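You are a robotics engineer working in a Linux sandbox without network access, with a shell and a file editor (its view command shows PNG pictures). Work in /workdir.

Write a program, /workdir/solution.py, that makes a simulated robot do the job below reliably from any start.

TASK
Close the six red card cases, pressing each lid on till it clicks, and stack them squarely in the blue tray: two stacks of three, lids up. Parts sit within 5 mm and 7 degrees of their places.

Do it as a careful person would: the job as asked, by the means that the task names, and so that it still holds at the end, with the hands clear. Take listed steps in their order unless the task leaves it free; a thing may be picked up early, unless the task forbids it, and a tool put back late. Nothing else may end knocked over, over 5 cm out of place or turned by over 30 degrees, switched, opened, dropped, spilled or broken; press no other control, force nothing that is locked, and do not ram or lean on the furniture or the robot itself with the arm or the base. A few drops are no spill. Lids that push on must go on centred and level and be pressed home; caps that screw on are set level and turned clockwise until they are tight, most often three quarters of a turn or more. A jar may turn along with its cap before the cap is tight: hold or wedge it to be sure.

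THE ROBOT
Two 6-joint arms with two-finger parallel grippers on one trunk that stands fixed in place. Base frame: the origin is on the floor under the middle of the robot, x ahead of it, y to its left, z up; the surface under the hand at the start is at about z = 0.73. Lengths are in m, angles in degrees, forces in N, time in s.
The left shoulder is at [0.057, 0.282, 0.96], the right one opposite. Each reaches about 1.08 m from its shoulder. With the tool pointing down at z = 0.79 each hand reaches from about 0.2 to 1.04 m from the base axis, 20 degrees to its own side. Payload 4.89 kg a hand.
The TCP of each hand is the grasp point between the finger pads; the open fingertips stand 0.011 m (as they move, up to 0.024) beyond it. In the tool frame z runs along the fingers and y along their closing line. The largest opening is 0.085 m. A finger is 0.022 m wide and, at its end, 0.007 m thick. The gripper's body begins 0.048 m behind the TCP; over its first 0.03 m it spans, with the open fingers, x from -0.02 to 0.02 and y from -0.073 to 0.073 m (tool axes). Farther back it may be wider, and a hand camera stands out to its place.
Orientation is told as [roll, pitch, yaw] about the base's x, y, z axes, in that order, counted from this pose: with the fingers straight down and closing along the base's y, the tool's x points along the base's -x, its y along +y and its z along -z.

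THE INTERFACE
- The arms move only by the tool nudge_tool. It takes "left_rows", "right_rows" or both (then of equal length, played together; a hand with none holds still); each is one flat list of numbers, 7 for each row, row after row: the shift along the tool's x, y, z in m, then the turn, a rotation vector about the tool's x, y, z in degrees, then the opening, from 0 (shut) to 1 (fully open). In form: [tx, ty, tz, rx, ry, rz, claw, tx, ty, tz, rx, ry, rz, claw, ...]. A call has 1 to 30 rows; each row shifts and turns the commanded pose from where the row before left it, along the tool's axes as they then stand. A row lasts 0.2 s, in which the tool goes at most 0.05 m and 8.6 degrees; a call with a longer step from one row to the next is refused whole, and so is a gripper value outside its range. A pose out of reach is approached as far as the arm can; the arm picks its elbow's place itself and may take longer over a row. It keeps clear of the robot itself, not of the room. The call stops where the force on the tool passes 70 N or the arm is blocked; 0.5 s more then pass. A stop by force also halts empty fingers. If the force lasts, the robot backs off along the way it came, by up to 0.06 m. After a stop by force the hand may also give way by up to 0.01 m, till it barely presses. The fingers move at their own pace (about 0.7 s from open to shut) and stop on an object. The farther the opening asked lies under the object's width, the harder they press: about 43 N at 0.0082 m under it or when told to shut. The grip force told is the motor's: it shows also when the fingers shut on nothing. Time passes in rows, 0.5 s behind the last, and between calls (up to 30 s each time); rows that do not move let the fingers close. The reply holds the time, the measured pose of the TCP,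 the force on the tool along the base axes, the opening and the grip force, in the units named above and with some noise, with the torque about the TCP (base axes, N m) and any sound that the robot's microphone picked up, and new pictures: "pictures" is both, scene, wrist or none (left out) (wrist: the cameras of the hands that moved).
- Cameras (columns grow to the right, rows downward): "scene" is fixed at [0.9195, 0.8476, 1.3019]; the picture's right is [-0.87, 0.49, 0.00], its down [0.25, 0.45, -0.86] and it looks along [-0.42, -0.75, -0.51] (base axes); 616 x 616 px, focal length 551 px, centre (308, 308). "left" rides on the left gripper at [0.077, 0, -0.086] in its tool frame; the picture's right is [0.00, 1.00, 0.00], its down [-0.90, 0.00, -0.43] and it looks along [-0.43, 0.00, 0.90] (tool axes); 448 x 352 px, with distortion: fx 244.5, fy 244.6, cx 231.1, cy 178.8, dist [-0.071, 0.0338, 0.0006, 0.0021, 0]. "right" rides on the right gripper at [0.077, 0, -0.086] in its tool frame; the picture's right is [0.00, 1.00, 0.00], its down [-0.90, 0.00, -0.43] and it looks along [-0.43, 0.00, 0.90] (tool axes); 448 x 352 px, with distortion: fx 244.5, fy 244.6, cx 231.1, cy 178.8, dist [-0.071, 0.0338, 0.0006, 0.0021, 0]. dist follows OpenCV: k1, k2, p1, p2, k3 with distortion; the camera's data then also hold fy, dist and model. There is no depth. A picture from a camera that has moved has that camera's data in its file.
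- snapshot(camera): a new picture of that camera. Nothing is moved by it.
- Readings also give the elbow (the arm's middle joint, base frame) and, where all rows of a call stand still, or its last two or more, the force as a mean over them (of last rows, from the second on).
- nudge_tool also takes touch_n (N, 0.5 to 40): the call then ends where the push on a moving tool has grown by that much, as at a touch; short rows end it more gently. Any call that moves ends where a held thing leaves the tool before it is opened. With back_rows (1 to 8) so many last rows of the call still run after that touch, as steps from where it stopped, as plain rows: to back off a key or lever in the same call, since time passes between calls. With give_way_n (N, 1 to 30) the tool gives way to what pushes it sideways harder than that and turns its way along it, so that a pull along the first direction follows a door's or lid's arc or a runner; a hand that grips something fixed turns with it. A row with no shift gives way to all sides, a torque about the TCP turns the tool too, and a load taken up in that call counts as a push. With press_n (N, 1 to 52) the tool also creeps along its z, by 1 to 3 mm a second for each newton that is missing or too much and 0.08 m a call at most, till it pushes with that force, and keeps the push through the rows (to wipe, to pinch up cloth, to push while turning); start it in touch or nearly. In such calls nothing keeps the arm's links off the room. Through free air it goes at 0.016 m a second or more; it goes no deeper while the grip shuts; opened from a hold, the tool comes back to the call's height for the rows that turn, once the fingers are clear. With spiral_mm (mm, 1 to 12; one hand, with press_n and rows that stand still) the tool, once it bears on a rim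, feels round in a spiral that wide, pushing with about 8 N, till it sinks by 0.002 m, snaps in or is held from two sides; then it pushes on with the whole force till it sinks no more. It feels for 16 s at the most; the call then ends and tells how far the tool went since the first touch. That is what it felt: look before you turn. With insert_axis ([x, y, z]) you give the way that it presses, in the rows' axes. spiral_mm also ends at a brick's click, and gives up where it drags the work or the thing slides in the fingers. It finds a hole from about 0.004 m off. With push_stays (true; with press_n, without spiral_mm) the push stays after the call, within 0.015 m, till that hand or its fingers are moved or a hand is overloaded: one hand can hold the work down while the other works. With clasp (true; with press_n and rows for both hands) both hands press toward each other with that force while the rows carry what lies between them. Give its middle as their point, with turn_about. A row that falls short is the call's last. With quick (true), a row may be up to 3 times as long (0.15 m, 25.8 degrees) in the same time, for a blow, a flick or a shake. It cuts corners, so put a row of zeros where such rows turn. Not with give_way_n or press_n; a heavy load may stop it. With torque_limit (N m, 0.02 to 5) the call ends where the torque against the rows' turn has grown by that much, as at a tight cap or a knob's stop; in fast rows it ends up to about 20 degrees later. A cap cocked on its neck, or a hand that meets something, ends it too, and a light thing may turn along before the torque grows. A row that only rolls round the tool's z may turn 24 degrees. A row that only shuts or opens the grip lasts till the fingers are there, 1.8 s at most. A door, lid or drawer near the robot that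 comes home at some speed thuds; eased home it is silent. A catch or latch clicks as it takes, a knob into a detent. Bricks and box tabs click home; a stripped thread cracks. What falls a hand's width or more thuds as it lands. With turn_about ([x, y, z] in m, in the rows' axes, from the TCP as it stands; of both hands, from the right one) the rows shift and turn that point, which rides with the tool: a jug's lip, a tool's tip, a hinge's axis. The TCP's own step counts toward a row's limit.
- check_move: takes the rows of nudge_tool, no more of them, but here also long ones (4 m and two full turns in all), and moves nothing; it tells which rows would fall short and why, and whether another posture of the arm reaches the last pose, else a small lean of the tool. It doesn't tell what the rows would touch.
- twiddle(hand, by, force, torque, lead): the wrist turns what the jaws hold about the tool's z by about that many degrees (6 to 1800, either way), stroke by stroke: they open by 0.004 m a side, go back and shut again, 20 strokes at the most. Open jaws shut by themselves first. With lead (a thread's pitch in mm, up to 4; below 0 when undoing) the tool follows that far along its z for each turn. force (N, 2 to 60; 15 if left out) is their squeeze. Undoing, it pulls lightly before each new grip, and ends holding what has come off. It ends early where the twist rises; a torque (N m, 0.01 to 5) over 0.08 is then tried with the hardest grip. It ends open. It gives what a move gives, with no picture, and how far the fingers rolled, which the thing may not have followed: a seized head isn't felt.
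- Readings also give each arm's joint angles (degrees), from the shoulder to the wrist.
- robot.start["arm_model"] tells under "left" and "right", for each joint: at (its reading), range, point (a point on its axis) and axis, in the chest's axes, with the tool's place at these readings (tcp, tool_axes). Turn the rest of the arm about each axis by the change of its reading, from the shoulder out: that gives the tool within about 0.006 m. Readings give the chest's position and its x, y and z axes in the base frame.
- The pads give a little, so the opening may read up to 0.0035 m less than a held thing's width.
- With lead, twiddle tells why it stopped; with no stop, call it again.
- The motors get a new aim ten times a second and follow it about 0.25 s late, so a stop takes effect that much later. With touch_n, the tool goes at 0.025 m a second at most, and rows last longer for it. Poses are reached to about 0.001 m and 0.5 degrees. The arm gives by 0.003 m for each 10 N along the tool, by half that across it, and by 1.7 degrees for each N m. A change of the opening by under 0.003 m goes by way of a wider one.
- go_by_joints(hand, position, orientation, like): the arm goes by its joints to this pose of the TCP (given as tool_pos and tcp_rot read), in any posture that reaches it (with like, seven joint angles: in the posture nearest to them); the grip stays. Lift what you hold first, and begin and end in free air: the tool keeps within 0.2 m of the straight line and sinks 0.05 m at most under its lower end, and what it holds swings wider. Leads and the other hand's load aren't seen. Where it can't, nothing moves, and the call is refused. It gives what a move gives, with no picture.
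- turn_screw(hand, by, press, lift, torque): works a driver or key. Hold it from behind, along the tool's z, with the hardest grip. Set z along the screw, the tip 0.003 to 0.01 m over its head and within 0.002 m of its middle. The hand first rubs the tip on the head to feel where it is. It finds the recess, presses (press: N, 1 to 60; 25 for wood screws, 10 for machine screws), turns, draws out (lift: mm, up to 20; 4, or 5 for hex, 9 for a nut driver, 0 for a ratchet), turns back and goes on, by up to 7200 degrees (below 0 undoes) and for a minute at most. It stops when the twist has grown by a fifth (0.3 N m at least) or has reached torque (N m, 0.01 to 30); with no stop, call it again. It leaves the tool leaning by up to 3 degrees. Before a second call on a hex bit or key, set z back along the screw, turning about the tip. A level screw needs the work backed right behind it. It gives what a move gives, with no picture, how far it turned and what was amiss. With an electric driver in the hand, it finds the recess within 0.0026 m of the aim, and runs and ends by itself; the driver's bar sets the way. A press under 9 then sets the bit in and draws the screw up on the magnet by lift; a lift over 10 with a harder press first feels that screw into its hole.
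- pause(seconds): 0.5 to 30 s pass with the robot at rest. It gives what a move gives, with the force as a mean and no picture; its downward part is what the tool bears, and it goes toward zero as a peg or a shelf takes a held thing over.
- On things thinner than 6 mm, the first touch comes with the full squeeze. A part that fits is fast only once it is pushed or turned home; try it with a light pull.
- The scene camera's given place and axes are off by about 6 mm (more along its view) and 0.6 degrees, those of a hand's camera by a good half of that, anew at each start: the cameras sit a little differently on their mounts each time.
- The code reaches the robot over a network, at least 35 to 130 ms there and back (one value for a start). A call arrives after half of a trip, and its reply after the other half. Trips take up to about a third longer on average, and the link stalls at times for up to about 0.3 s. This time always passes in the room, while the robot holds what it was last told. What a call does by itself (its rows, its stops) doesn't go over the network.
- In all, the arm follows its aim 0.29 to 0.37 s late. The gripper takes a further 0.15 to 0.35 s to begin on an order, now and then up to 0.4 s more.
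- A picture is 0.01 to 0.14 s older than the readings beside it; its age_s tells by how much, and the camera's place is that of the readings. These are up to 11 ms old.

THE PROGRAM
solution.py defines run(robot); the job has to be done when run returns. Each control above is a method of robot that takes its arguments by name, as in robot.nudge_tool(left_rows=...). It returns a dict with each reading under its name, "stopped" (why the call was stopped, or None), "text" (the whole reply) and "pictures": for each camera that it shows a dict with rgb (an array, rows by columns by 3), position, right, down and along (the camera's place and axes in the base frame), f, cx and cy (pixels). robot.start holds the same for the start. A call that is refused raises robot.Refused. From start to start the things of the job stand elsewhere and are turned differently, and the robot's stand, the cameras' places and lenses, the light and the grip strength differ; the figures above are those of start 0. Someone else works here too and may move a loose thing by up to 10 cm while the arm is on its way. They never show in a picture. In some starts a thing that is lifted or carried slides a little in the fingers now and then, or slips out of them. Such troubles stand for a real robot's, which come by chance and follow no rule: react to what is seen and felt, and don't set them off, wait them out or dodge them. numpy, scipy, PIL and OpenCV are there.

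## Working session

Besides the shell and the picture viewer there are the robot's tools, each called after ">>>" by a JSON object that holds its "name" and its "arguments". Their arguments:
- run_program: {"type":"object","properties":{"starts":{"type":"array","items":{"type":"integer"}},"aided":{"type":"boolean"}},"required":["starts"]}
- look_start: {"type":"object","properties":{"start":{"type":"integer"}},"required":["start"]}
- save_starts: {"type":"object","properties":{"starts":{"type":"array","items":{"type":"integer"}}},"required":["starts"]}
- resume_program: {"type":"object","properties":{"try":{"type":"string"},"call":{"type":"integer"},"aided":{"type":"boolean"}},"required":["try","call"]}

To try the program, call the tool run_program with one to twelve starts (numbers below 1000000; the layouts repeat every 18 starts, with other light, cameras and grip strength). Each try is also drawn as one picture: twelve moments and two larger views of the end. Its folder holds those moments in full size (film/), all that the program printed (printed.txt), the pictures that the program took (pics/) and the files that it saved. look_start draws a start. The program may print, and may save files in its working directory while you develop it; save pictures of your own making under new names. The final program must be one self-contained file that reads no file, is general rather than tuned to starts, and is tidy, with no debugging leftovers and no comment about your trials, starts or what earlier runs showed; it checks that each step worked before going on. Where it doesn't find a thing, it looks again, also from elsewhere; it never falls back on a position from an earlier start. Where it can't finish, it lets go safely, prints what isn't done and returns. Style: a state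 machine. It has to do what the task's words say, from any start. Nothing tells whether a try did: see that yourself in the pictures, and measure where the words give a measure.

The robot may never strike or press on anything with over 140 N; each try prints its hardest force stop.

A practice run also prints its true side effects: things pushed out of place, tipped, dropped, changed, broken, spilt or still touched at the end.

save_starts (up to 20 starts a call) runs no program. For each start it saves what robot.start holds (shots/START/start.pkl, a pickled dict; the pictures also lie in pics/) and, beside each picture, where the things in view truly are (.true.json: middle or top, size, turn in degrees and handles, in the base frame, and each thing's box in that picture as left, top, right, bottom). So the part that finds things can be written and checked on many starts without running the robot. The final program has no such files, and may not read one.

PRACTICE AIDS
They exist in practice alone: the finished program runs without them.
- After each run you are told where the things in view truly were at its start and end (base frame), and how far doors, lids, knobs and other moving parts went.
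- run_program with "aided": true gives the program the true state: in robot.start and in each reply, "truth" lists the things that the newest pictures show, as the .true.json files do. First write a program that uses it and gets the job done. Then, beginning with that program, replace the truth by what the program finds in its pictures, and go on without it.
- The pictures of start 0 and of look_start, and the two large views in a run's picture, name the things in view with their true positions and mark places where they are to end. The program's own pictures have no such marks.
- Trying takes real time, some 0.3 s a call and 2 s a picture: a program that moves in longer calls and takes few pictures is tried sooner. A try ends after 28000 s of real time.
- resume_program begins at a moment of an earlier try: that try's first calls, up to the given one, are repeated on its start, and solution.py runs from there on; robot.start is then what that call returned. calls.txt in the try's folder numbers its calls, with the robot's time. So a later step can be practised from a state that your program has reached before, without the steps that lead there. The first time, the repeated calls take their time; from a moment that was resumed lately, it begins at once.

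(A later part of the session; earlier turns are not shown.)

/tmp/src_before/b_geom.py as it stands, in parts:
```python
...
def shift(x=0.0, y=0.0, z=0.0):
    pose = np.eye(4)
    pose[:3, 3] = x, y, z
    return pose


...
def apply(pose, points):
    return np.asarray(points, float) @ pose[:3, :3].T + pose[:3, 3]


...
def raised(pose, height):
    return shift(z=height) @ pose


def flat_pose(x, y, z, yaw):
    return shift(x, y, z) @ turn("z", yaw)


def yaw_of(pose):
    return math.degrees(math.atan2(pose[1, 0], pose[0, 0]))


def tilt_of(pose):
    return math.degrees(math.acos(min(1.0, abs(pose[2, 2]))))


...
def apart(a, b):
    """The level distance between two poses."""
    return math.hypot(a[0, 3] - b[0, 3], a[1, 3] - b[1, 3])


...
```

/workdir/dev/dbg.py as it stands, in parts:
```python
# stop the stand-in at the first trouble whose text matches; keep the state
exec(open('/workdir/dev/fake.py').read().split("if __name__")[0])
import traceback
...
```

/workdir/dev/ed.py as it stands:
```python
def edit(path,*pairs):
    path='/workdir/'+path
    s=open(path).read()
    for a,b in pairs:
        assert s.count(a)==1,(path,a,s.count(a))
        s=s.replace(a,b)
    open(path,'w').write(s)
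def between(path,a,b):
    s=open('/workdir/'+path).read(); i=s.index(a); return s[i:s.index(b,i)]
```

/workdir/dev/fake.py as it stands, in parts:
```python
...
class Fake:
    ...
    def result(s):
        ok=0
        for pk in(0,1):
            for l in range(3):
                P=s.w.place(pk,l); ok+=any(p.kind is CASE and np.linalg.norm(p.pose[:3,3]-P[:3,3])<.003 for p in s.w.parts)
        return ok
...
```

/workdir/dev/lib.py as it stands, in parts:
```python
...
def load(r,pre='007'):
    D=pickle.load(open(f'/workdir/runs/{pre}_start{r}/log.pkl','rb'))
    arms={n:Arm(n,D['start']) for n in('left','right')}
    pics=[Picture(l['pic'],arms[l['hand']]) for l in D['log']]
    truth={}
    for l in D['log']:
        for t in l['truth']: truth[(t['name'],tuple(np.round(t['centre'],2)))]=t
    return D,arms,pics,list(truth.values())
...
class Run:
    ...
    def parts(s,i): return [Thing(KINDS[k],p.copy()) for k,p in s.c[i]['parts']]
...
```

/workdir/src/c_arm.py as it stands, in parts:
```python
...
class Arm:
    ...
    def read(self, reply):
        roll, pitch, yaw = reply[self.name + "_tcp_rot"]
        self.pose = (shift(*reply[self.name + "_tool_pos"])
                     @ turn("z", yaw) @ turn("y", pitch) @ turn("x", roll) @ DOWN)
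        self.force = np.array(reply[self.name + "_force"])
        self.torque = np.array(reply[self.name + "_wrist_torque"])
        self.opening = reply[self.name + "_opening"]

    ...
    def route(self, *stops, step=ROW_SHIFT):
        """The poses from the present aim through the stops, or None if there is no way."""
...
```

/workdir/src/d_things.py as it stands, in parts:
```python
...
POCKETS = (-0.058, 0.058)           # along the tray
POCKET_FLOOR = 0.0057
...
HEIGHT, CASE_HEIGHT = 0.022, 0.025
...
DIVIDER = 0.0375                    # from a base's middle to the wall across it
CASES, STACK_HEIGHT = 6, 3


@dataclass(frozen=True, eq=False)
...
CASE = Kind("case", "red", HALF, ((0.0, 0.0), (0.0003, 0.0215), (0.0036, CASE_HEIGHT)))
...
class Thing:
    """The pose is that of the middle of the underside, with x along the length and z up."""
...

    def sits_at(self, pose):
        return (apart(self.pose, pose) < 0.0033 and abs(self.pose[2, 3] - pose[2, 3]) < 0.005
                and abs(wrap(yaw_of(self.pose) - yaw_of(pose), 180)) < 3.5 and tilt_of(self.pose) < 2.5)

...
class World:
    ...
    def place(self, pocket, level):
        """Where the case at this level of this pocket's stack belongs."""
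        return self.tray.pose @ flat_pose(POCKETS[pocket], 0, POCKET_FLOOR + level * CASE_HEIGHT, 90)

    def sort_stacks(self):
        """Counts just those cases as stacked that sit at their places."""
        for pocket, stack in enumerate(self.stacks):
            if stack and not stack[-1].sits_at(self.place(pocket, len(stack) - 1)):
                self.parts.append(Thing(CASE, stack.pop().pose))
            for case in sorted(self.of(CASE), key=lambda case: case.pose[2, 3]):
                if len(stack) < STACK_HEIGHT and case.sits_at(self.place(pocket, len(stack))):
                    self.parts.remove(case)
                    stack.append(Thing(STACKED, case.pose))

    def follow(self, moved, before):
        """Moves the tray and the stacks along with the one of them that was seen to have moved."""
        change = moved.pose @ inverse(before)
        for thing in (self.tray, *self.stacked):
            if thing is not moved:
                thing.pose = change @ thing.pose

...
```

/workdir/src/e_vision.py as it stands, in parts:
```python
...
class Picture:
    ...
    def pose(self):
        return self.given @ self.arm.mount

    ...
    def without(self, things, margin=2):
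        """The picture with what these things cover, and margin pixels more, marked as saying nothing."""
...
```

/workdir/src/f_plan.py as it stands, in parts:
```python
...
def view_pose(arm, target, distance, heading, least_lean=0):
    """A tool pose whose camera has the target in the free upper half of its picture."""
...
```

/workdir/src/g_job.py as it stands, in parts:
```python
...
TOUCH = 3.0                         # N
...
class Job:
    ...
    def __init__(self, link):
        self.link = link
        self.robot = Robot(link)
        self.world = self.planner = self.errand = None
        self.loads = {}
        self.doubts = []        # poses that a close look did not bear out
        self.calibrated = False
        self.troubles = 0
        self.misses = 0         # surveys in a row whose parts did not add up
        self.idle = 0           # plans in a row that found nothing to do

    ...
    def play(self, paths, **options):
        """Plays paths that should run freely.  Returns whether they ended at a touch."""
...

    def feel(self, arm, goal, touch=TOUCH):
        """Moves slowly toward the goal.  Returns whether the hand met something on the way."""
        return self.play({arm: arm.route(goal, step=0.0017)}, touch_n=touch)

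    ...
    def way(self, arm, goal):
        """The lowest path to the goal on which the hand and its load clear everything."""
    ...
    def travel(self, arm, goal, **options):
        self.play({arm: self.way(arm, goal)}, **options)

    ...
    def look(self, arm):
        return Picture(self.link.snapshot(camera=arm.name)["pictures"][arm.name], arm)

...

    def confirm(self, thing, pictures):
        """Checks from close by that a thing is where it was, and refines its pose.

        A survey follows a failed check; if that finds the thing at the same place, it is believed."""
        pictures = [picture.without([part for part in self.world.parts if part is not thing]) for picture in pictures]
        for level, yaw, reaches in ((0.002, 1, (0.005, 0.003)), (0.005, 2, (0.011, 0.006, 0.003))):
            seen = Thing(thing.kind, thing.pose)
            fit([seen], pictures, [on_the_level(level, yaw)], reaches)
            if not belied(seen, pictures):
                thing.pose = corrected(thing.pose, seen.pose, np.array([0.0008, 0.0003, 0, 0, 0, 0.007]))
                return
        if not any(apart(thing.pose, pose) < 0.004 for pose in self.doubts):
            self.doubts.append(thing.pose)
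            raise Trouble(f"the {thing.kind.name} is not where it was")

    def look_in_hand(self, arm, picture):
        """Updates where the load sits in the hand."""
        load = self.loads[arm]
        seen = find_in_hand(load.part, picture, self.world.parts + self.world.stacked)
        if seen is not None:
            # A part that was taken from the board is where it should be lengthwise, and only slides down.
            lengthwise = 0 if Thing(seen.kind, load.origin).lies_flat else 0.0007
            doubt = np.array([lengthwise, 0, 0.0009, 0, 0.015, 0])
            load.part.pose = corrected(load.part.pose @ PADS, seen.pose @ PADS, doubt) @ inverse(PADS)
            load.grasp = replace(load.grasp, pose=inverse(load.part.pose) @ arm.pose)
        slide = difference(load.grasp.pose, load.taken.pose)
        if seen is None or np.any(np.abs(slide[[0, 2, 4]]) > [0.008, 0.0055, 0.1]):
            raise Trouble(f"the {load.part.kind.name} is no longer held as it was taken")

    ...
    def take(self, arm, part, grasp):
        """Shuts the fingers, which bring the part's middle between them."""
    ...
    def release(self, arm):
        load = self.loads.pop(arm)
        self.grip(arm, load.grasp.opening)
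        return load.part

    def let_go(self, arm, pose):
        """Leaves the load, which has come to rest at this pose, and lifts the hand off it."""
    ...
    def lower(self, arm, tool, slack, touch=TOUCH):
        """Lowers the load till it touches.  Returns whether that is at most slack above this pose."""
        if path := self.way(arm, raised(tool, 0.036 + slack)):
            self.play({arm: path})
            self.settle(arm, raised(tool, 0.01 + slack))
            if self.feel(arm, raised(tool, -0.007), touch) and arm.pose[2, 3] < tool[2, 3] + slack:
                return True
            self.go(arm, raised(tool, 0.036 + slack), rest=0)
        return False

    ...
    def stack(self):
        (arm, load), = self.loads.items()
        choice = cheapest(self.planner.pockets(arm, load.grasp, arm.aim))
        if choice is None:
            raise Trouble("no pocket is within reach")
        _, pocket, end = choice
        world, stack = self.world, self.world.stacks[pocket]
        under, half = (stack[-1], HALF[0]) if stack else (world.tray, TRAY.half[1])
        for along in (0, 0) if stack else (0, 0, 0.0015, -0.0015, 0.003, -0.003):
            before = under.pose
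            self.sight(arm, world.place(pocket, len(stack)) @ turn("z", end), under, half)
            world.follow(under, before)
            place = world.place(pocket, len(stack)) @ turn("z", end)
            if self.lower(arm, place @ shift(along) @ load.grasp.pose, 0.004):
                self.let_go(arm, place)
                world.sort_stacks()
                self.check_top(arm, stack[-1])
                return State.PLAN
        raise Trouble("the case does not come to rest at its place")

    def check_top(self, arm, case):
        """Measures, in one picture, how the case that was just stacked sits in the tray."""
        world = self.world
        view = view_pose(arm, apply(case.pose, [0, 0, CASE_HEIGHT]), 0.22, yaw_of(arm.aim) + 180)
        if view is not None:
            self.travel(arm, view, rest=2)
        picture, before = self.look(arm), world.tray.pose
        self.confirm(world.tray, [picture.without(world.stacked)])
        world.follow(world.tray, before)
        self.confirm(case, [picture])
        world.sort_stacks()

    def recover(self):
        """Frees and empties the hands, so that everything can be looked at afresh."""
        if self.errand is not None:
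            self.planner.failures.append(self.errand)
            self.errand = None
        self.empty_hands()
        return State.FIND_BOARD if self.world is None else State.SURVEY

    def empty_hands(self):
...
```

```bash
cd /workdir && cat > /tmp/e.py <<'EOF'
exec(open('/workdir/dev/ed.py').read())
edit('src/d_things.py',
('''    def sits_at(self, pose):
        return (apart(self.pose, pose) < 0.0033 and''','''    def sits_at(self, pose, slack=SLACK):
        return (apart(self.pose, pose) < slack and'''),
('''CASES, STACK_HEIGHT = 6, 3
''','''CASES, STACK_HEIGHT = 6, 3
SLACK = 0.0034                      # how far from its place a part may be seen
'''),
('''        """Where the case at this level of this pocket's stack belongs."""
        return self.tray.pose @ flat_pose(POCKETS[pocket], 0, POCKET_FLOOR + level * CASE_HEIGHT, 90)

    def sort_stacks(self):''','''        """Where the case at this level of this pocket's stack belongs: square with the pocket and the case below."""
        place = self.tray.pose @ flat_pose(POCKETS[pocket], 0, POCKET_FLOOR + level * CASE_HEIGHT, 90)
        if level:
            place[:2, 3] = (place[:2, 3] + self.stacks[pocket][level - 1].pose[:2, 3]) / 2
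        return place

    def sort_stacks(self, slack=SLACK):'''),
('''self.place(pocket, len(stack) - 1)):''','''self.place(pocket, len(stack) - 1), slack):'''),
('''case.sits_at(self.place(pocket, len(stack))):''','''case.sits_at(self.place(pocket, len(stack)), slack):'''))
edit('src/g_job.py',
('''        self.misses = 0         # surveys''','''        self.placings = 0       # how often a case was set down in the tray
        self.misses = 0         # surveys'''),
('''    def confirm(self, thing, pictures):
        """Checks from close by that a thing is where it was, and refines its pose.
''','''    def confirm(self, thing, pictures, doubt=(0.0008, 0.0003, 0, 0, 0, 0.007)):
        """Checks from close by that a thing is where it was, and refines its pose.
'''),
('''np.array([0.0008, 0.0003, 0, 0, 0, 0.007]))''','''np.array(doubt))'''),
('''            # A part that was taken from the board is where it should be lengthwise, and only slides down.
            lengthwise = 0 if Thing(seen.kind, load.origin).lies_flat else 0.0007
''','''            # A part that was taken level is where it should be lengthwise, and only slides down.
            lengthwise = 0 if tilt_of(load.origin) < 1.5 else 0.0007
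'''),
('''            if self.lower(arm, place @ shift(along) @ load.grasp.pose, 0.004):
                self.let_go(arm, place)
''','''            tool = place @ shift(along) @ load.grasp.pose
            if self.lower(arm, tool, 0.004):
                self.square(arm, tool)
                self.let_go(arm, place)
'''),
('''    def check_top(self, arm, case):
        """Measures, in one picture, how the case that was just stacked sits in the tray."""
''','''    def square(self, arm, tool):
        """Sets a load that has come down beside its place down again."""
        for _ in range(3):
            if apart(arm.pose, tool) > 0.0011:
                down = raised(tool, arm.pose[2, 3] - tool[2, 3])
                self.feel(arm, raised(arm.aim, 0.002), raised(down, 0.002), raised(down, -0.004))

    def check_top(self, arm, case):
        """Measures, in one picture, how the case that was just stacked sits.  One that is off is stacked anew."""
'''),
('''        self.confirm(world.tray, [picture.without(world.stacked)])
        world.follow(world.tray, before)
        self.confirm(case, [picture])
        world.sort_stacks()
''','''        doubt = (0.0002, 0.0002, 0, 0, 0, 0.003)
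        self.confirm(world.tray, [picture.without(world.stacked)], doubt)
        world.follow(world.tray, before)
        self.confirm(case, [picture], doubt)
        self.placings += 1
        if self.placings < 2 * CASES:
            world.check_place(case)
'''),
('''    def feel(self, arm, goal, touch=TOUCH):
        """Moves slowly toward the goal.  Returns whether the hand met something on the way."""
        return self.play({arm: arm.route(goal, step=0.0017)}, touch_n=touch)''','''    def feel(self, arm, *stops, touch=TOUCH):
        """Moves slowly through the stops.  Returns whether the hand met something on the way."""
        return self.play({arm: arm.route(*stops, step=0.0017)}, touch_n=touch)'''),
('''raised(tool, -0.007), touch) and''','''raised(tool, -0.007), touch=touch) and'''))
EOF
python3 /tmp/e.py; grep '>>' /tmp/l107.txt /tmp/l103.txt /tmp/l99.txt /tmp/l102.txt | cut -c6-
```

```text
l107.txt:   >> 113 practice drop lid [ 0.8 -0.2  0.8]
l107.txt:   >> 115 CLOSE: dropped
l107.txt:   >> 162 CLOSE: the lid is no longer held as it was taken
l107.txt:   >> 289 practice drop lid [0.6 0.1 0.8]
l107.txt:   >> 291 CLOSE: dropped
l107.txt:   >> 328 PRESS: there is no lid on the base
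l107.txt:   >> 351 SURVEY: the parts that show do not add up to six cases
l107.txt:   >> 372 SURVEY: the parts that show do not add up to six cases
l107.txt:   >> 500 practice drop case [0.7 0.0 0.8]
l107.txt:   >> 502 STACK: dropped
l107.txt:   >> 714 Done: six closed cases stand in the tray, in two stacks of three.
l103.txt:   >> 111 practice drop lid [ 0.8 -0.2  0.8]
l103.txt:   >> 113 CLOSE: dropped
l103.txt:   >> 159 CLOSE: the lid is no longer held as it was taken
l103.txt:   >> 186 SURVEY: the parts that show do not add up to six cases
l103.txt:   >> 207 SURVEY: the parts that show do not add up to six cases
l103.txt:   >> 263 CLOSE: the lid is no longer held as it was taken
l103.txt:   >> 371 PICK: the lid is not where it was
l103.txt:   >> 445 practice drop case [0.8 0.2 0.8]
l103.txt:   >> 447 STACK: dropped
l103.txt:   >> 473 PICK: the case is not where it was
l103.txt:   >> 624 Done: six closed cases stand in the tray, in two stacks of three.
l99.txt:   >> 164 PICK: the base is not where it was
l99.txt:   >> 195 practice drop lid [ 0.8 -0.3  0.8]
l99.txt:   >> 197 CLOSE: dropped
l99.txt:   >> 269 practice drop lid [ 0.7 -0.2  0.8]
l99.txt:   >> 271 CLOSE: dropped
l99.txt:   >> 303 practice drop lid [ 0.6 -0.1  0.8]
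l99.txt:   >> 305 MOVE: dropped
l99.txt:   >> 489 practice drop case [0.7 0.1 0.8]
l99.txt:   >> 491 STACK: dropped
l99.txt:   >> 616 Done: six closed cases stand in the tray, in two stacks of three.
l102.txt:   >> 103 practice drop lid [0.8 0.3 0.8]
l102.txt:   >> 105 CLOSE: dropped
l102.txt:   >> 204 practice drop lid [0.8 0.1 0.8]
l102.txt:   >> 206 CLOSE: dropped
l102.txt:   >> 238 practice drop lid [0.8 0.2 0.8]
l102.txt:   >> 240 CLOSE: dropped
l102.txt:   >> 476 STACK: the case is no longer held as it was taken
l102.txt:   >> 564 Done: six closed cases stand in the tray, in two stacks of three.
```

```bash
cd /workdir && cat > /tmp/e.py <<'EOF'
exec(open('/workdir/dev/ed.py').read())
edit('src/d_things.py',
('def sort_stacks(self, slack=SLACK):','def sort_stacks(self):'),
('len(stack) - 1), slack):','len(stack) - 1)):'),('len(stack)), slack):','len(stack))):'))
edit('src/g_job.py',
(between('src/g_job.py','    def check_top(','    def recover('),'''    def check_top(self, arm, pocket):
        """Measures, in one picture, how the case that was just stacked sits.  One that is off is stacked anew."""
        world, stack = self.world, self.world.stacks[pocket]
        view = view_pose(arm, apply(stack[-1].pose, [0, 0, CASE_HEIGHT]), 0.22, yaw_of(arm.aim) + 180)
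        if view is not None:
            self.travel(arm, view, rest=2)
        picture, before, doubt = self.look(arm), world.tray.pose, (0.0002, 0.0002, 0, 0, 0, 0.003)
        self.confirm(world.tray, [picture.without(world.stacked)], doubt)
        world.follow(world.tray, before)
        self.confirm(stack[-1], [picture], doubt)
        self.placings += 1
        if not stack[-1].sits_at(world.place(pocket, len(stack) - 1), 0.0025 if self.placings < 2 * CASES else SLACK):
            world.parts.append(Thing(CASE, stack.pop().pose))

'''),
('''                self.check_top(arm, stack[-1])''','''                self.check_top(arm, pocket)'''))
edit('dev/fake.py',('P=s.w.place(pk,l);','P=raised(s.w.place(pk,0),l*CASE_HEIGHT);'))
EOF
python3 /tmp/e.py; sh dev/sh.sh 107 313 330 140; OMP_NUM_THREADS=1 python3 dev/s3.py '016_*' 2>&1 | cut -c1-260
```

```text
313 survey/look_around/look_with_both/look pic left
314 survey/look_around/look_with_both/look pic right
315 press/hover/park r 10 t 572.0 [ 452.2 -421.6 998.9] err [ 2.2 -1.6 -1.1] F [-0.1 0.3 0.5] T [-0.01, -0.01, 0.01] 0.085 
316 press/hover/travel l 7 t 574.1 [640.0 -9.0 839.3] err [ 1.5 -1.8 -0.2] F [-0.4 -0.6 0.1] T [0.06, 0.0, -0.01] 0.0852 
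317 press/hover/look pic left
318 press/hover/grip l 1 t 576.0 [640.1 -8.9 839.3] err [ 0.5 -0.3 -0.0] F [ 0.0 -0.5 -0.3] T [0.04, -0.03, 0.0] 0.0159 
319 press/grip l 1 t 577.3 [640.1 -8.9 839.3] err [ 0.1 -0.1 -0.0] F [ 0.7 0.6 -1.1] T [-0.02, 0.01, 0.02] 0.0 
320 press l 2 t 578.4 [637.3 -6.2 810.2] err [-1.2 1.0 -2.3] F [ 0.4 -0.7 0.6] T [-0.01, 0.02, -0.02] 0.0 
321 press/feel l 22 t 583.6 [635.5 -5.8 776.7] err [-3.0 1.4 0.2] F [ 0.1 0.4 -0.1] T [-0.03, 0.03, 0.0] 0.0 
322 press l 1 t 584.5 [638.7 -4.4 821.1] err [0.2 2.8 0.6] F [0.7 0.3 0.2] T [-0.01, 0.0, 0.04] 0.0 
323 press l 2 t 585.6 [637.5 -42.7 811.6] err [-0.9 -0.5 -0.9] F [1.1 0.5 0.3] T [0.02, 0.01, -0.01] 0.0 
324 press/feel l 22 t 590.8 [639.5 -44.2 785.6] err [ 1.1 -2.0 9.1] F [-1.4 2.3 19.0] T [0.14, 0.04, 0.01] 0.0 
325 press l 1 t 591.7 [639.7 -46.6 821.0] err [ 1.3 -4.4 0.5] F [-1.1 0.3 -0.2] T [-0.01, -0.01, -0.03] 0.0 
326 press l 3 t 593.1 [639.0 28.0 813.1] err [0.4 0.2 0.6] F [ 0.6 -0.2 0.2] T [-0.03, 0.01, -0.01] 0.0 
327 press/feel l 23 t 595.8 [639.6 28.8 809.8] err [ 1.0 1.0 33.3] F [0.1 0.6 2.5] T [0.05, 0.03, 0.0] 0.0 11 (left): TOUCH; 
328 press l 1 t 596.8 [636.2 28.7 819.6] err [-2.4 0.9 -0.9] F [-0.2 0.3 0.2] T [-0.03, -0.01, 0.02] 0.0 
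 >> 328 PRESS: there is no lid on the base
329 recover/empty_hands/grip l 1 t 598.1 [636.4 28.8 819.7] err [-0.4 0.3 -0.1] F [0.1 0.1 0.5] T [0.02, -0.04, 0.0] 0.0161 
330 recover/empty_hands l 2 t 599.2 [636.4 30.2 870.1] err [-0.1 1.6 0.4] F [1.0 0.0 0.1] T [0.02, -0.04, -0.01] 0.0161 
016_start100 4 ok bbbbbblllluu [0, 0] 9s  
016_start100 260 ok cccc [1, 1] 3s [('base', [667, 127, 760], 11), ('lid', [667, 127, 763], 11)] 
016_start100 295 ok cccc [1, 1] 3s  
016_start100 388 ok  [3, 3] 1s  
016_start102 4 ok bbbbbblllluu [0, 0] 11s  
016_start102 109 ok bbbbbclllll [0, 0] 11s [('lid', [785, 240, 771], 14)] 
016_start102 210 ok bbccccll [0, 0] 4s  
016_start102 244 ok bbccccll [0, 0] 8s [('lid', [794, 189, 764], 17)] 
016_start102 484 ok cc [1, 3] 1s  
016_start102 544 ok  [3, 3] 1s  
016_start103 4 ok bbbbbblllluu [0, 0] 7s  
016_start103 117 ok bbbbbclllll [0, 0] 9s [('lid', [743, -210, 769], 13)] 
     lid at [ 753.4 -149.3  758.0] e [ 10.4  60.7 -11.0] yaw 5 tilt 0/13
016_start103 167 MISS bbbbcllllll [0, 0] 9s [('lid', [737, -257, 764], 11)] 
     lid at [ 753.4 -149.3  764.0] e [-100.6   -5.3   11.0] yaw 6 tilt 0/0
016_start103 188 MISS bbbbcllllll [0, 0] 11s [('lid', [737, -257, 764], 11)] 
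     lid at [ 753.4 -149.3  764.0] e [-100.6   -5.3   11.0] yaw 6 tilt 0/0
016_start103 209 MISS bbbbcllllll [0, 0] 9s [('lid', [737, -257, 764], 11)] 
     lid at [ 753.4 -149.3  764.0] e [-100.6   -5.3   11.0] yaw 6 tilt 0/0
016_start103 270 ok bbbbccllll [0, 0] 6s  
016_start103 374 ok bcccccl [0, 0] 4s  
016_start103 451 ok ccccc [0, 1] 3s [('base', [806, 218, 769], 13), ('lid', [806, 219, 772], 13)] 
016_start103 476 ok ccccc [0, 1] 4s [('base', [806, 218, 769], 13), ('lid', [806, 219, 772], 13)] 
016_start103 604 ok  [3, 3] 1s  
016_start104 4 ok bbbbbblllluu [0, 0] 13s  
016_start104 120 ok bbbbbclllll [0, 0] 11s [('lid', [769, -213, 769], 13)] 
016_start104 247 ok bbccccll [0, 0] 6s [('lid', [734, -19, 763], 10)] 
016_start104 441 ok c [3, 2] 2s [('base', [668, 51, 761], 6), ('lid', [668, 51, 764], 6)] 
016_start104 483 ok  [3, 3] 1s  
016_start107 4 ok bbbbbblllluu [0, 0] 12s  
016_start107 119 ok bbbbbclllll [0, 0] 11s [('lid', [759, -199, 764], 11)] 
     lid at [ 754.3 -147.1  758.0] e [-4.7 51.9 -6.0] yaw -1 tilt 0/11
016_start107 177 ok bbbbbclllll [0, 0] 12s [('lid', [757, -205, 770], 13)] 
016_start107 295 ok bbccccll [0, 0] 10s [('lid', [627, 60, 769], 13)] 
     lid at [638.5  -7.2 758.0] e [ 11.5 -67.2 -11.0] yaw 1 tilt 0/13
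016_start107 332 MISS bcccclll [0, 0] 9s [('lid', [639, 79, 777], 2)] 
     lid at [638.5  -7.2 758.0] e [ -0.5 -86.2 -19.0] yaw 25 tilt 0/2
016_start107 353 MISS bcccclll [0, 0] 9s [('lid', [639, 79, 777], 2)] 
     lid at [638.5  -7.2 758.0] e [ -0.5 -86.2 -19.0] yaw 25 tilt 0/2
016_start107 374 MISS bcccclll [0, 0] 10s [('lid', [639, 79, 777], 2)] 
     lid at [638.5  -7.2 758.0] e [ -0.5 -86.2 -19.0] yaw 25 tilt 0/2
016_start107 506 MISS ccccll [0, 1] 9s [('base', [656, 18, 776], 0), ('lid', [656, 18, 778], 0)] 
     lid at [ 661.1   14.7  753.0] e [  5.1  -3.3 -25.0] yaw 82 tilt 0/0
016_start107 620 ok bl [3, 2] 2s  
016_start107 694 ok  [3, 3] 1s  
016_start99 4 ok bbbbbblllluu [0, 0] 9s  
016_start99 167 ok bbccccll [0, 0] 6s  
016_start99 201 ok bbccccll [0, 0] 9s [('lid', [809, -357, 767], 12)] 
016_start99 275 ok bcccccl [0, 0] 8s [('lid', [633, -155, 768], 14)] 
016_start99 309 ok bcccccl [0, 0] 9s [('lid', [629, -140, 766], 12)] 
016_start99 495 ok ccc [2, 1] 3s [('base', [667, 129, 760], 10), ('lid', [667, 130, 763], 10)] 
016_start99 596 ok  [3, 3] 1s  
```

```bash
cd /workdir && cat > dev/seq.sh <<'EOF'
# seq.sh NN from to : one line for each pick, release, snap and trouble
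awk -v a=$2 -v b=$3 '{n=($1==">>")?$2:$1} n>=a && n<=b' /tmp/l$1.txt | grep -E 'take/grip|release/grip|snap|>>|slide/feel|press/feel' | sed -E 's/ t [0-9.]+ / /; s/ err .*T \[[^]]*\]//; s/  */ /g; s/changed by as much as was asked/TOUCH/; s/recover.empty_hands.put_on_board/rec/; s/let_go.release.grip/REL/; s/take.grip/TAKE/' | cut -c1-110
EOF
sh dev/seq.sh 107 100 720; sh dev/seq.sh 103 100 380
```

```text
109 hand_over/TAKE r 1 [729.3 56.2 864.9] 0.0798 
110 hand_over/release/grip l 1 [717.0 74.8 900.4] 0.0851 
 >> 113 practice drop lid [ 0.8 -0.2 0.8]
 >> 115 CLOSE: dropped
145 press/feel r 22 [ 755.7 -145.4 810.1] 0.0 12 (right): TOUCH; 
148 press/feel r 23 [ 756.7 -181.4 804.4] 0.0 14 (right): TOUCH; 
151 press/feel r 21 [ 754.2 -113.6 786.0] 0.0 
159 pick/TAKE r 1 [ 755.1 -148.0 770.0] 0.0801 
 >> 162 CLOSE: the lid is no longer held as it was taken
174 rec/REL r 1 [ 754.4 -149.7 772.1] 0.0852 
203 pick/TAKE r 1 [ 755.7 -202.0 772.9] 0.0798 
216 close/feel r 9 [ 854.3 -303.8 761.5] 0.0798 9 (right): TOUCH; heard: snap
218 close/push_home/REL r 1 [ 854.4 -303.8 761.6] 0.0853 
226 pick/TAKE r 1 [ 860.5 -143.5 760.6] 0.0799 
241 close/push_home r 7 [ 754.7 -144.7 763.6] 0.0799 heard: snap
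243 close/push_home/REL r 1 [ 754.6 -144.7 763.6] 0.0852 
251 pick/TAKE l 1 [755.2 257.6 758.5] 0.0797 
264 close/push_home l 7 [629.5 193.2 761.7] 0.0797 heard: snap
266 close/push_home/REL l 1 [628.2 193.5 760.5] 0.0852 
273 pick/TAKE r 1 [ 611.5 -370.2 762.8] 0.0744 
279 move/put_on_board/REL r 1 [638.7 -5.4 767.6] 0.0853 
287 pick/TAKE r 1 [ 638.7 -146.3 759.6] 0.08 
 >> 289 practice drop lid [0.6 0.1 0.8]
 >> 291 CLOSE: dropped
321 press/feel l 22 [635.5 -5.8 776.7] 0.0 
324 press/feel l 22 [639.5 -44.2 785.6] 0.0 
327 press/feel l 23 [639.6 28.8 809.8] 0.0 11 (left): TOUCH; 
 >> 328 PRESS: there is no lid on the base
 >> 351 SURVEY: the parts that show do not add up to six cases
 >> 372 SURVEY: the parts that show do not add up to six cases
401 pick/TAKE l 1 [647.7 97.9 786.4] 0.0804 
408 move/put_on_board/REL l 1 [ 637.9 -123.5 763.7] 0.0854 
416 pick/TAKE r 1 [636.3 -5.0 766.1] 0.0748 
422 move/put_on_board/REL r 1 [662.1 15.8 765.9] 0.0856 
431 pick/TAKE l 1 [747.6 485.4 760.8] 0.0741 
438 move/put_on_board/REL l 1 [750.3 416.3 760.7] 0.0854 
444 pick/TAKE l 1 [619.6 378.3 757.9] 0.0799 
469 close/feel l 10 [751.9 415.2 760.7] 0.0799 10 (left): TOUCH; heard: snap
471 close/push_home/REL l 1 [752.0 415.2 760.8] 0.0854 
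479 pick/TAKE l 1 [857.8 254.8 765.4] 0.0798 
490 stack/REL l 1 [797.8 113.5 771.6] 0.0853 
498 pick/TAKE l 1 [626.1 194.2 765.5] 0.0801 
 >> 500 practice drop case [0.7 0.0 0.8]
 >> 502 STACK: dropped
533 pick/TAKE r 1 [656.5 18.6 793.5] 0.0803 
552 stack/REL r 1 [797.8 -1.5 778.1] 0.0854 
562 pick/TAKE r 1 [ 854.3 -305.2 759.8] 0.0802 
573 stack/REL r 1 [797.2 -0.2 791.3] 0.0855 
584 pick/TAKE l 1 [750.3 414.6 759.5] 0.08 
594 stack/REL l 1 [799.0 116.0 790.6] 0.0851 
604 pick/TAKE l 1 [ 757.1 -145.9 761.0] 0.08 
615 stack/REL l 1 [797.9 -1.9 816.7] 0.0853 
647 slide/feel r 11 [645.5 18.3 766.6] 0.0855 
656 pick/TAKE r 1 [ 638.3 -142.4 760.3] 0.0799 
671 close/push_home r 7 [651.2 21.1 763.1] 0.0799 heard: snap
673 close/push_home/REL r 1 [651.1 21.0 763.2] 0.0854 
679 pick/TAKE r 1 [652.1 19.5 763.8] 0.0801 
689 stack/REL r 1 [796.4 112.6 819.7] 0.0853 
 >> 714 Done: six closed cases stand in the tray, in two stacks of three.
107 hand_over/TAKE r 1 [731.3 50.6 863.2] 0.0799 
108 hand_over/release/grip l 1 [718.0 73.4 899.0] 0.0851 
 >> 111 practice drop lid [ 0.8 -0.2 0.8]
 >> 113 CLOSE: dropped
143 press/feel r 23 [ 754.7 -147.6 800.6] 0.0001 18 (right): TOUCH; 
146 press/feel r 23 [ 757.0 -182.3 809.7] 0.0001 11 (right): TOUCH; 
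149 press/feel r 23 [ 752.6 -114.3 786.1] 0.0001 23 (right): TOUCH; 
156 pick/TAKE r 1 [ 752.9 -150.3 775.8] 0.0743 
 >> 159 CLOSE: the lid is no longer held as it was taken
164 rec/REL r 1 [ 753.6 -150.4 775.7] 0.0852 
 >> 186 SURVEY: the parts that show do not add up to six cases
 >> 207 SURVEY: the parts that show do not add up to six cases
234 pick/TAKE r 1 [ 736.0 -259.1 774.1] 0.0801 
250 close/push_home r 5 [ 638.4 -307.9 765.6] 0.0801 heard: snap
252 close/push_home/REL r 1 [ 638.3 -308.5 765.8] 0.085 
260 pick/TAKE r 1 [ 756.1 -153.9 769.4] 0.0742 
 >> 263 CLOSE: the lid is no longer held as it was taken
267 rec/REL r 1 [ 753.4 -164.5 769.4] 0.0852 
297 slide/feel l 10 [ 739.6 -164.9 770.3] 0.0851 
306 pick/TAKE l 1 [752.4 256.1 760.4] 0.0801 
320 close/push_home l 7 [752.5 415.3 763.4] 0.0801 heard: snap
322 close/push_home/REL l 1 [751.8 415.5 762.4] 0.0849 
329 pick/TAKE r 1 [ 855.5 -145.9 759.4] 0.08 
342 close/push_home r 7 [ 854.0 -307.8 762.6] 0.08 heard: snap
344 close/push_home/REL r 1 [ 854.0 -307.9 762.6] 0.085 
351 pick/TAKE r 1 [ 638.2 -147.9 759.7] 0.08 
365 close/push_home r 5 [ 744.7 -164.9 762.2] 0.08 heard: snap
367 close/push_home/REL r 1 [ 743.9 -164.7 761.6] 0.0853 
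 >> 371 PICK: the lid is not where it was
```

```bash
cd /workdir && OMP_NUM_THREADS=1 python3 dev/s3.py 016_start107 295 0 2 6 9 | cut -c1-100
```

```text
016_start107 295 ok bbccccll [0, 0] 11s [('lid', [627, 60, 769], 13)] 
     lid at [638.5  -7.2 758.0] e [ 11.5 -67.2 -11.0] yaw 1 tilt 0/13
```

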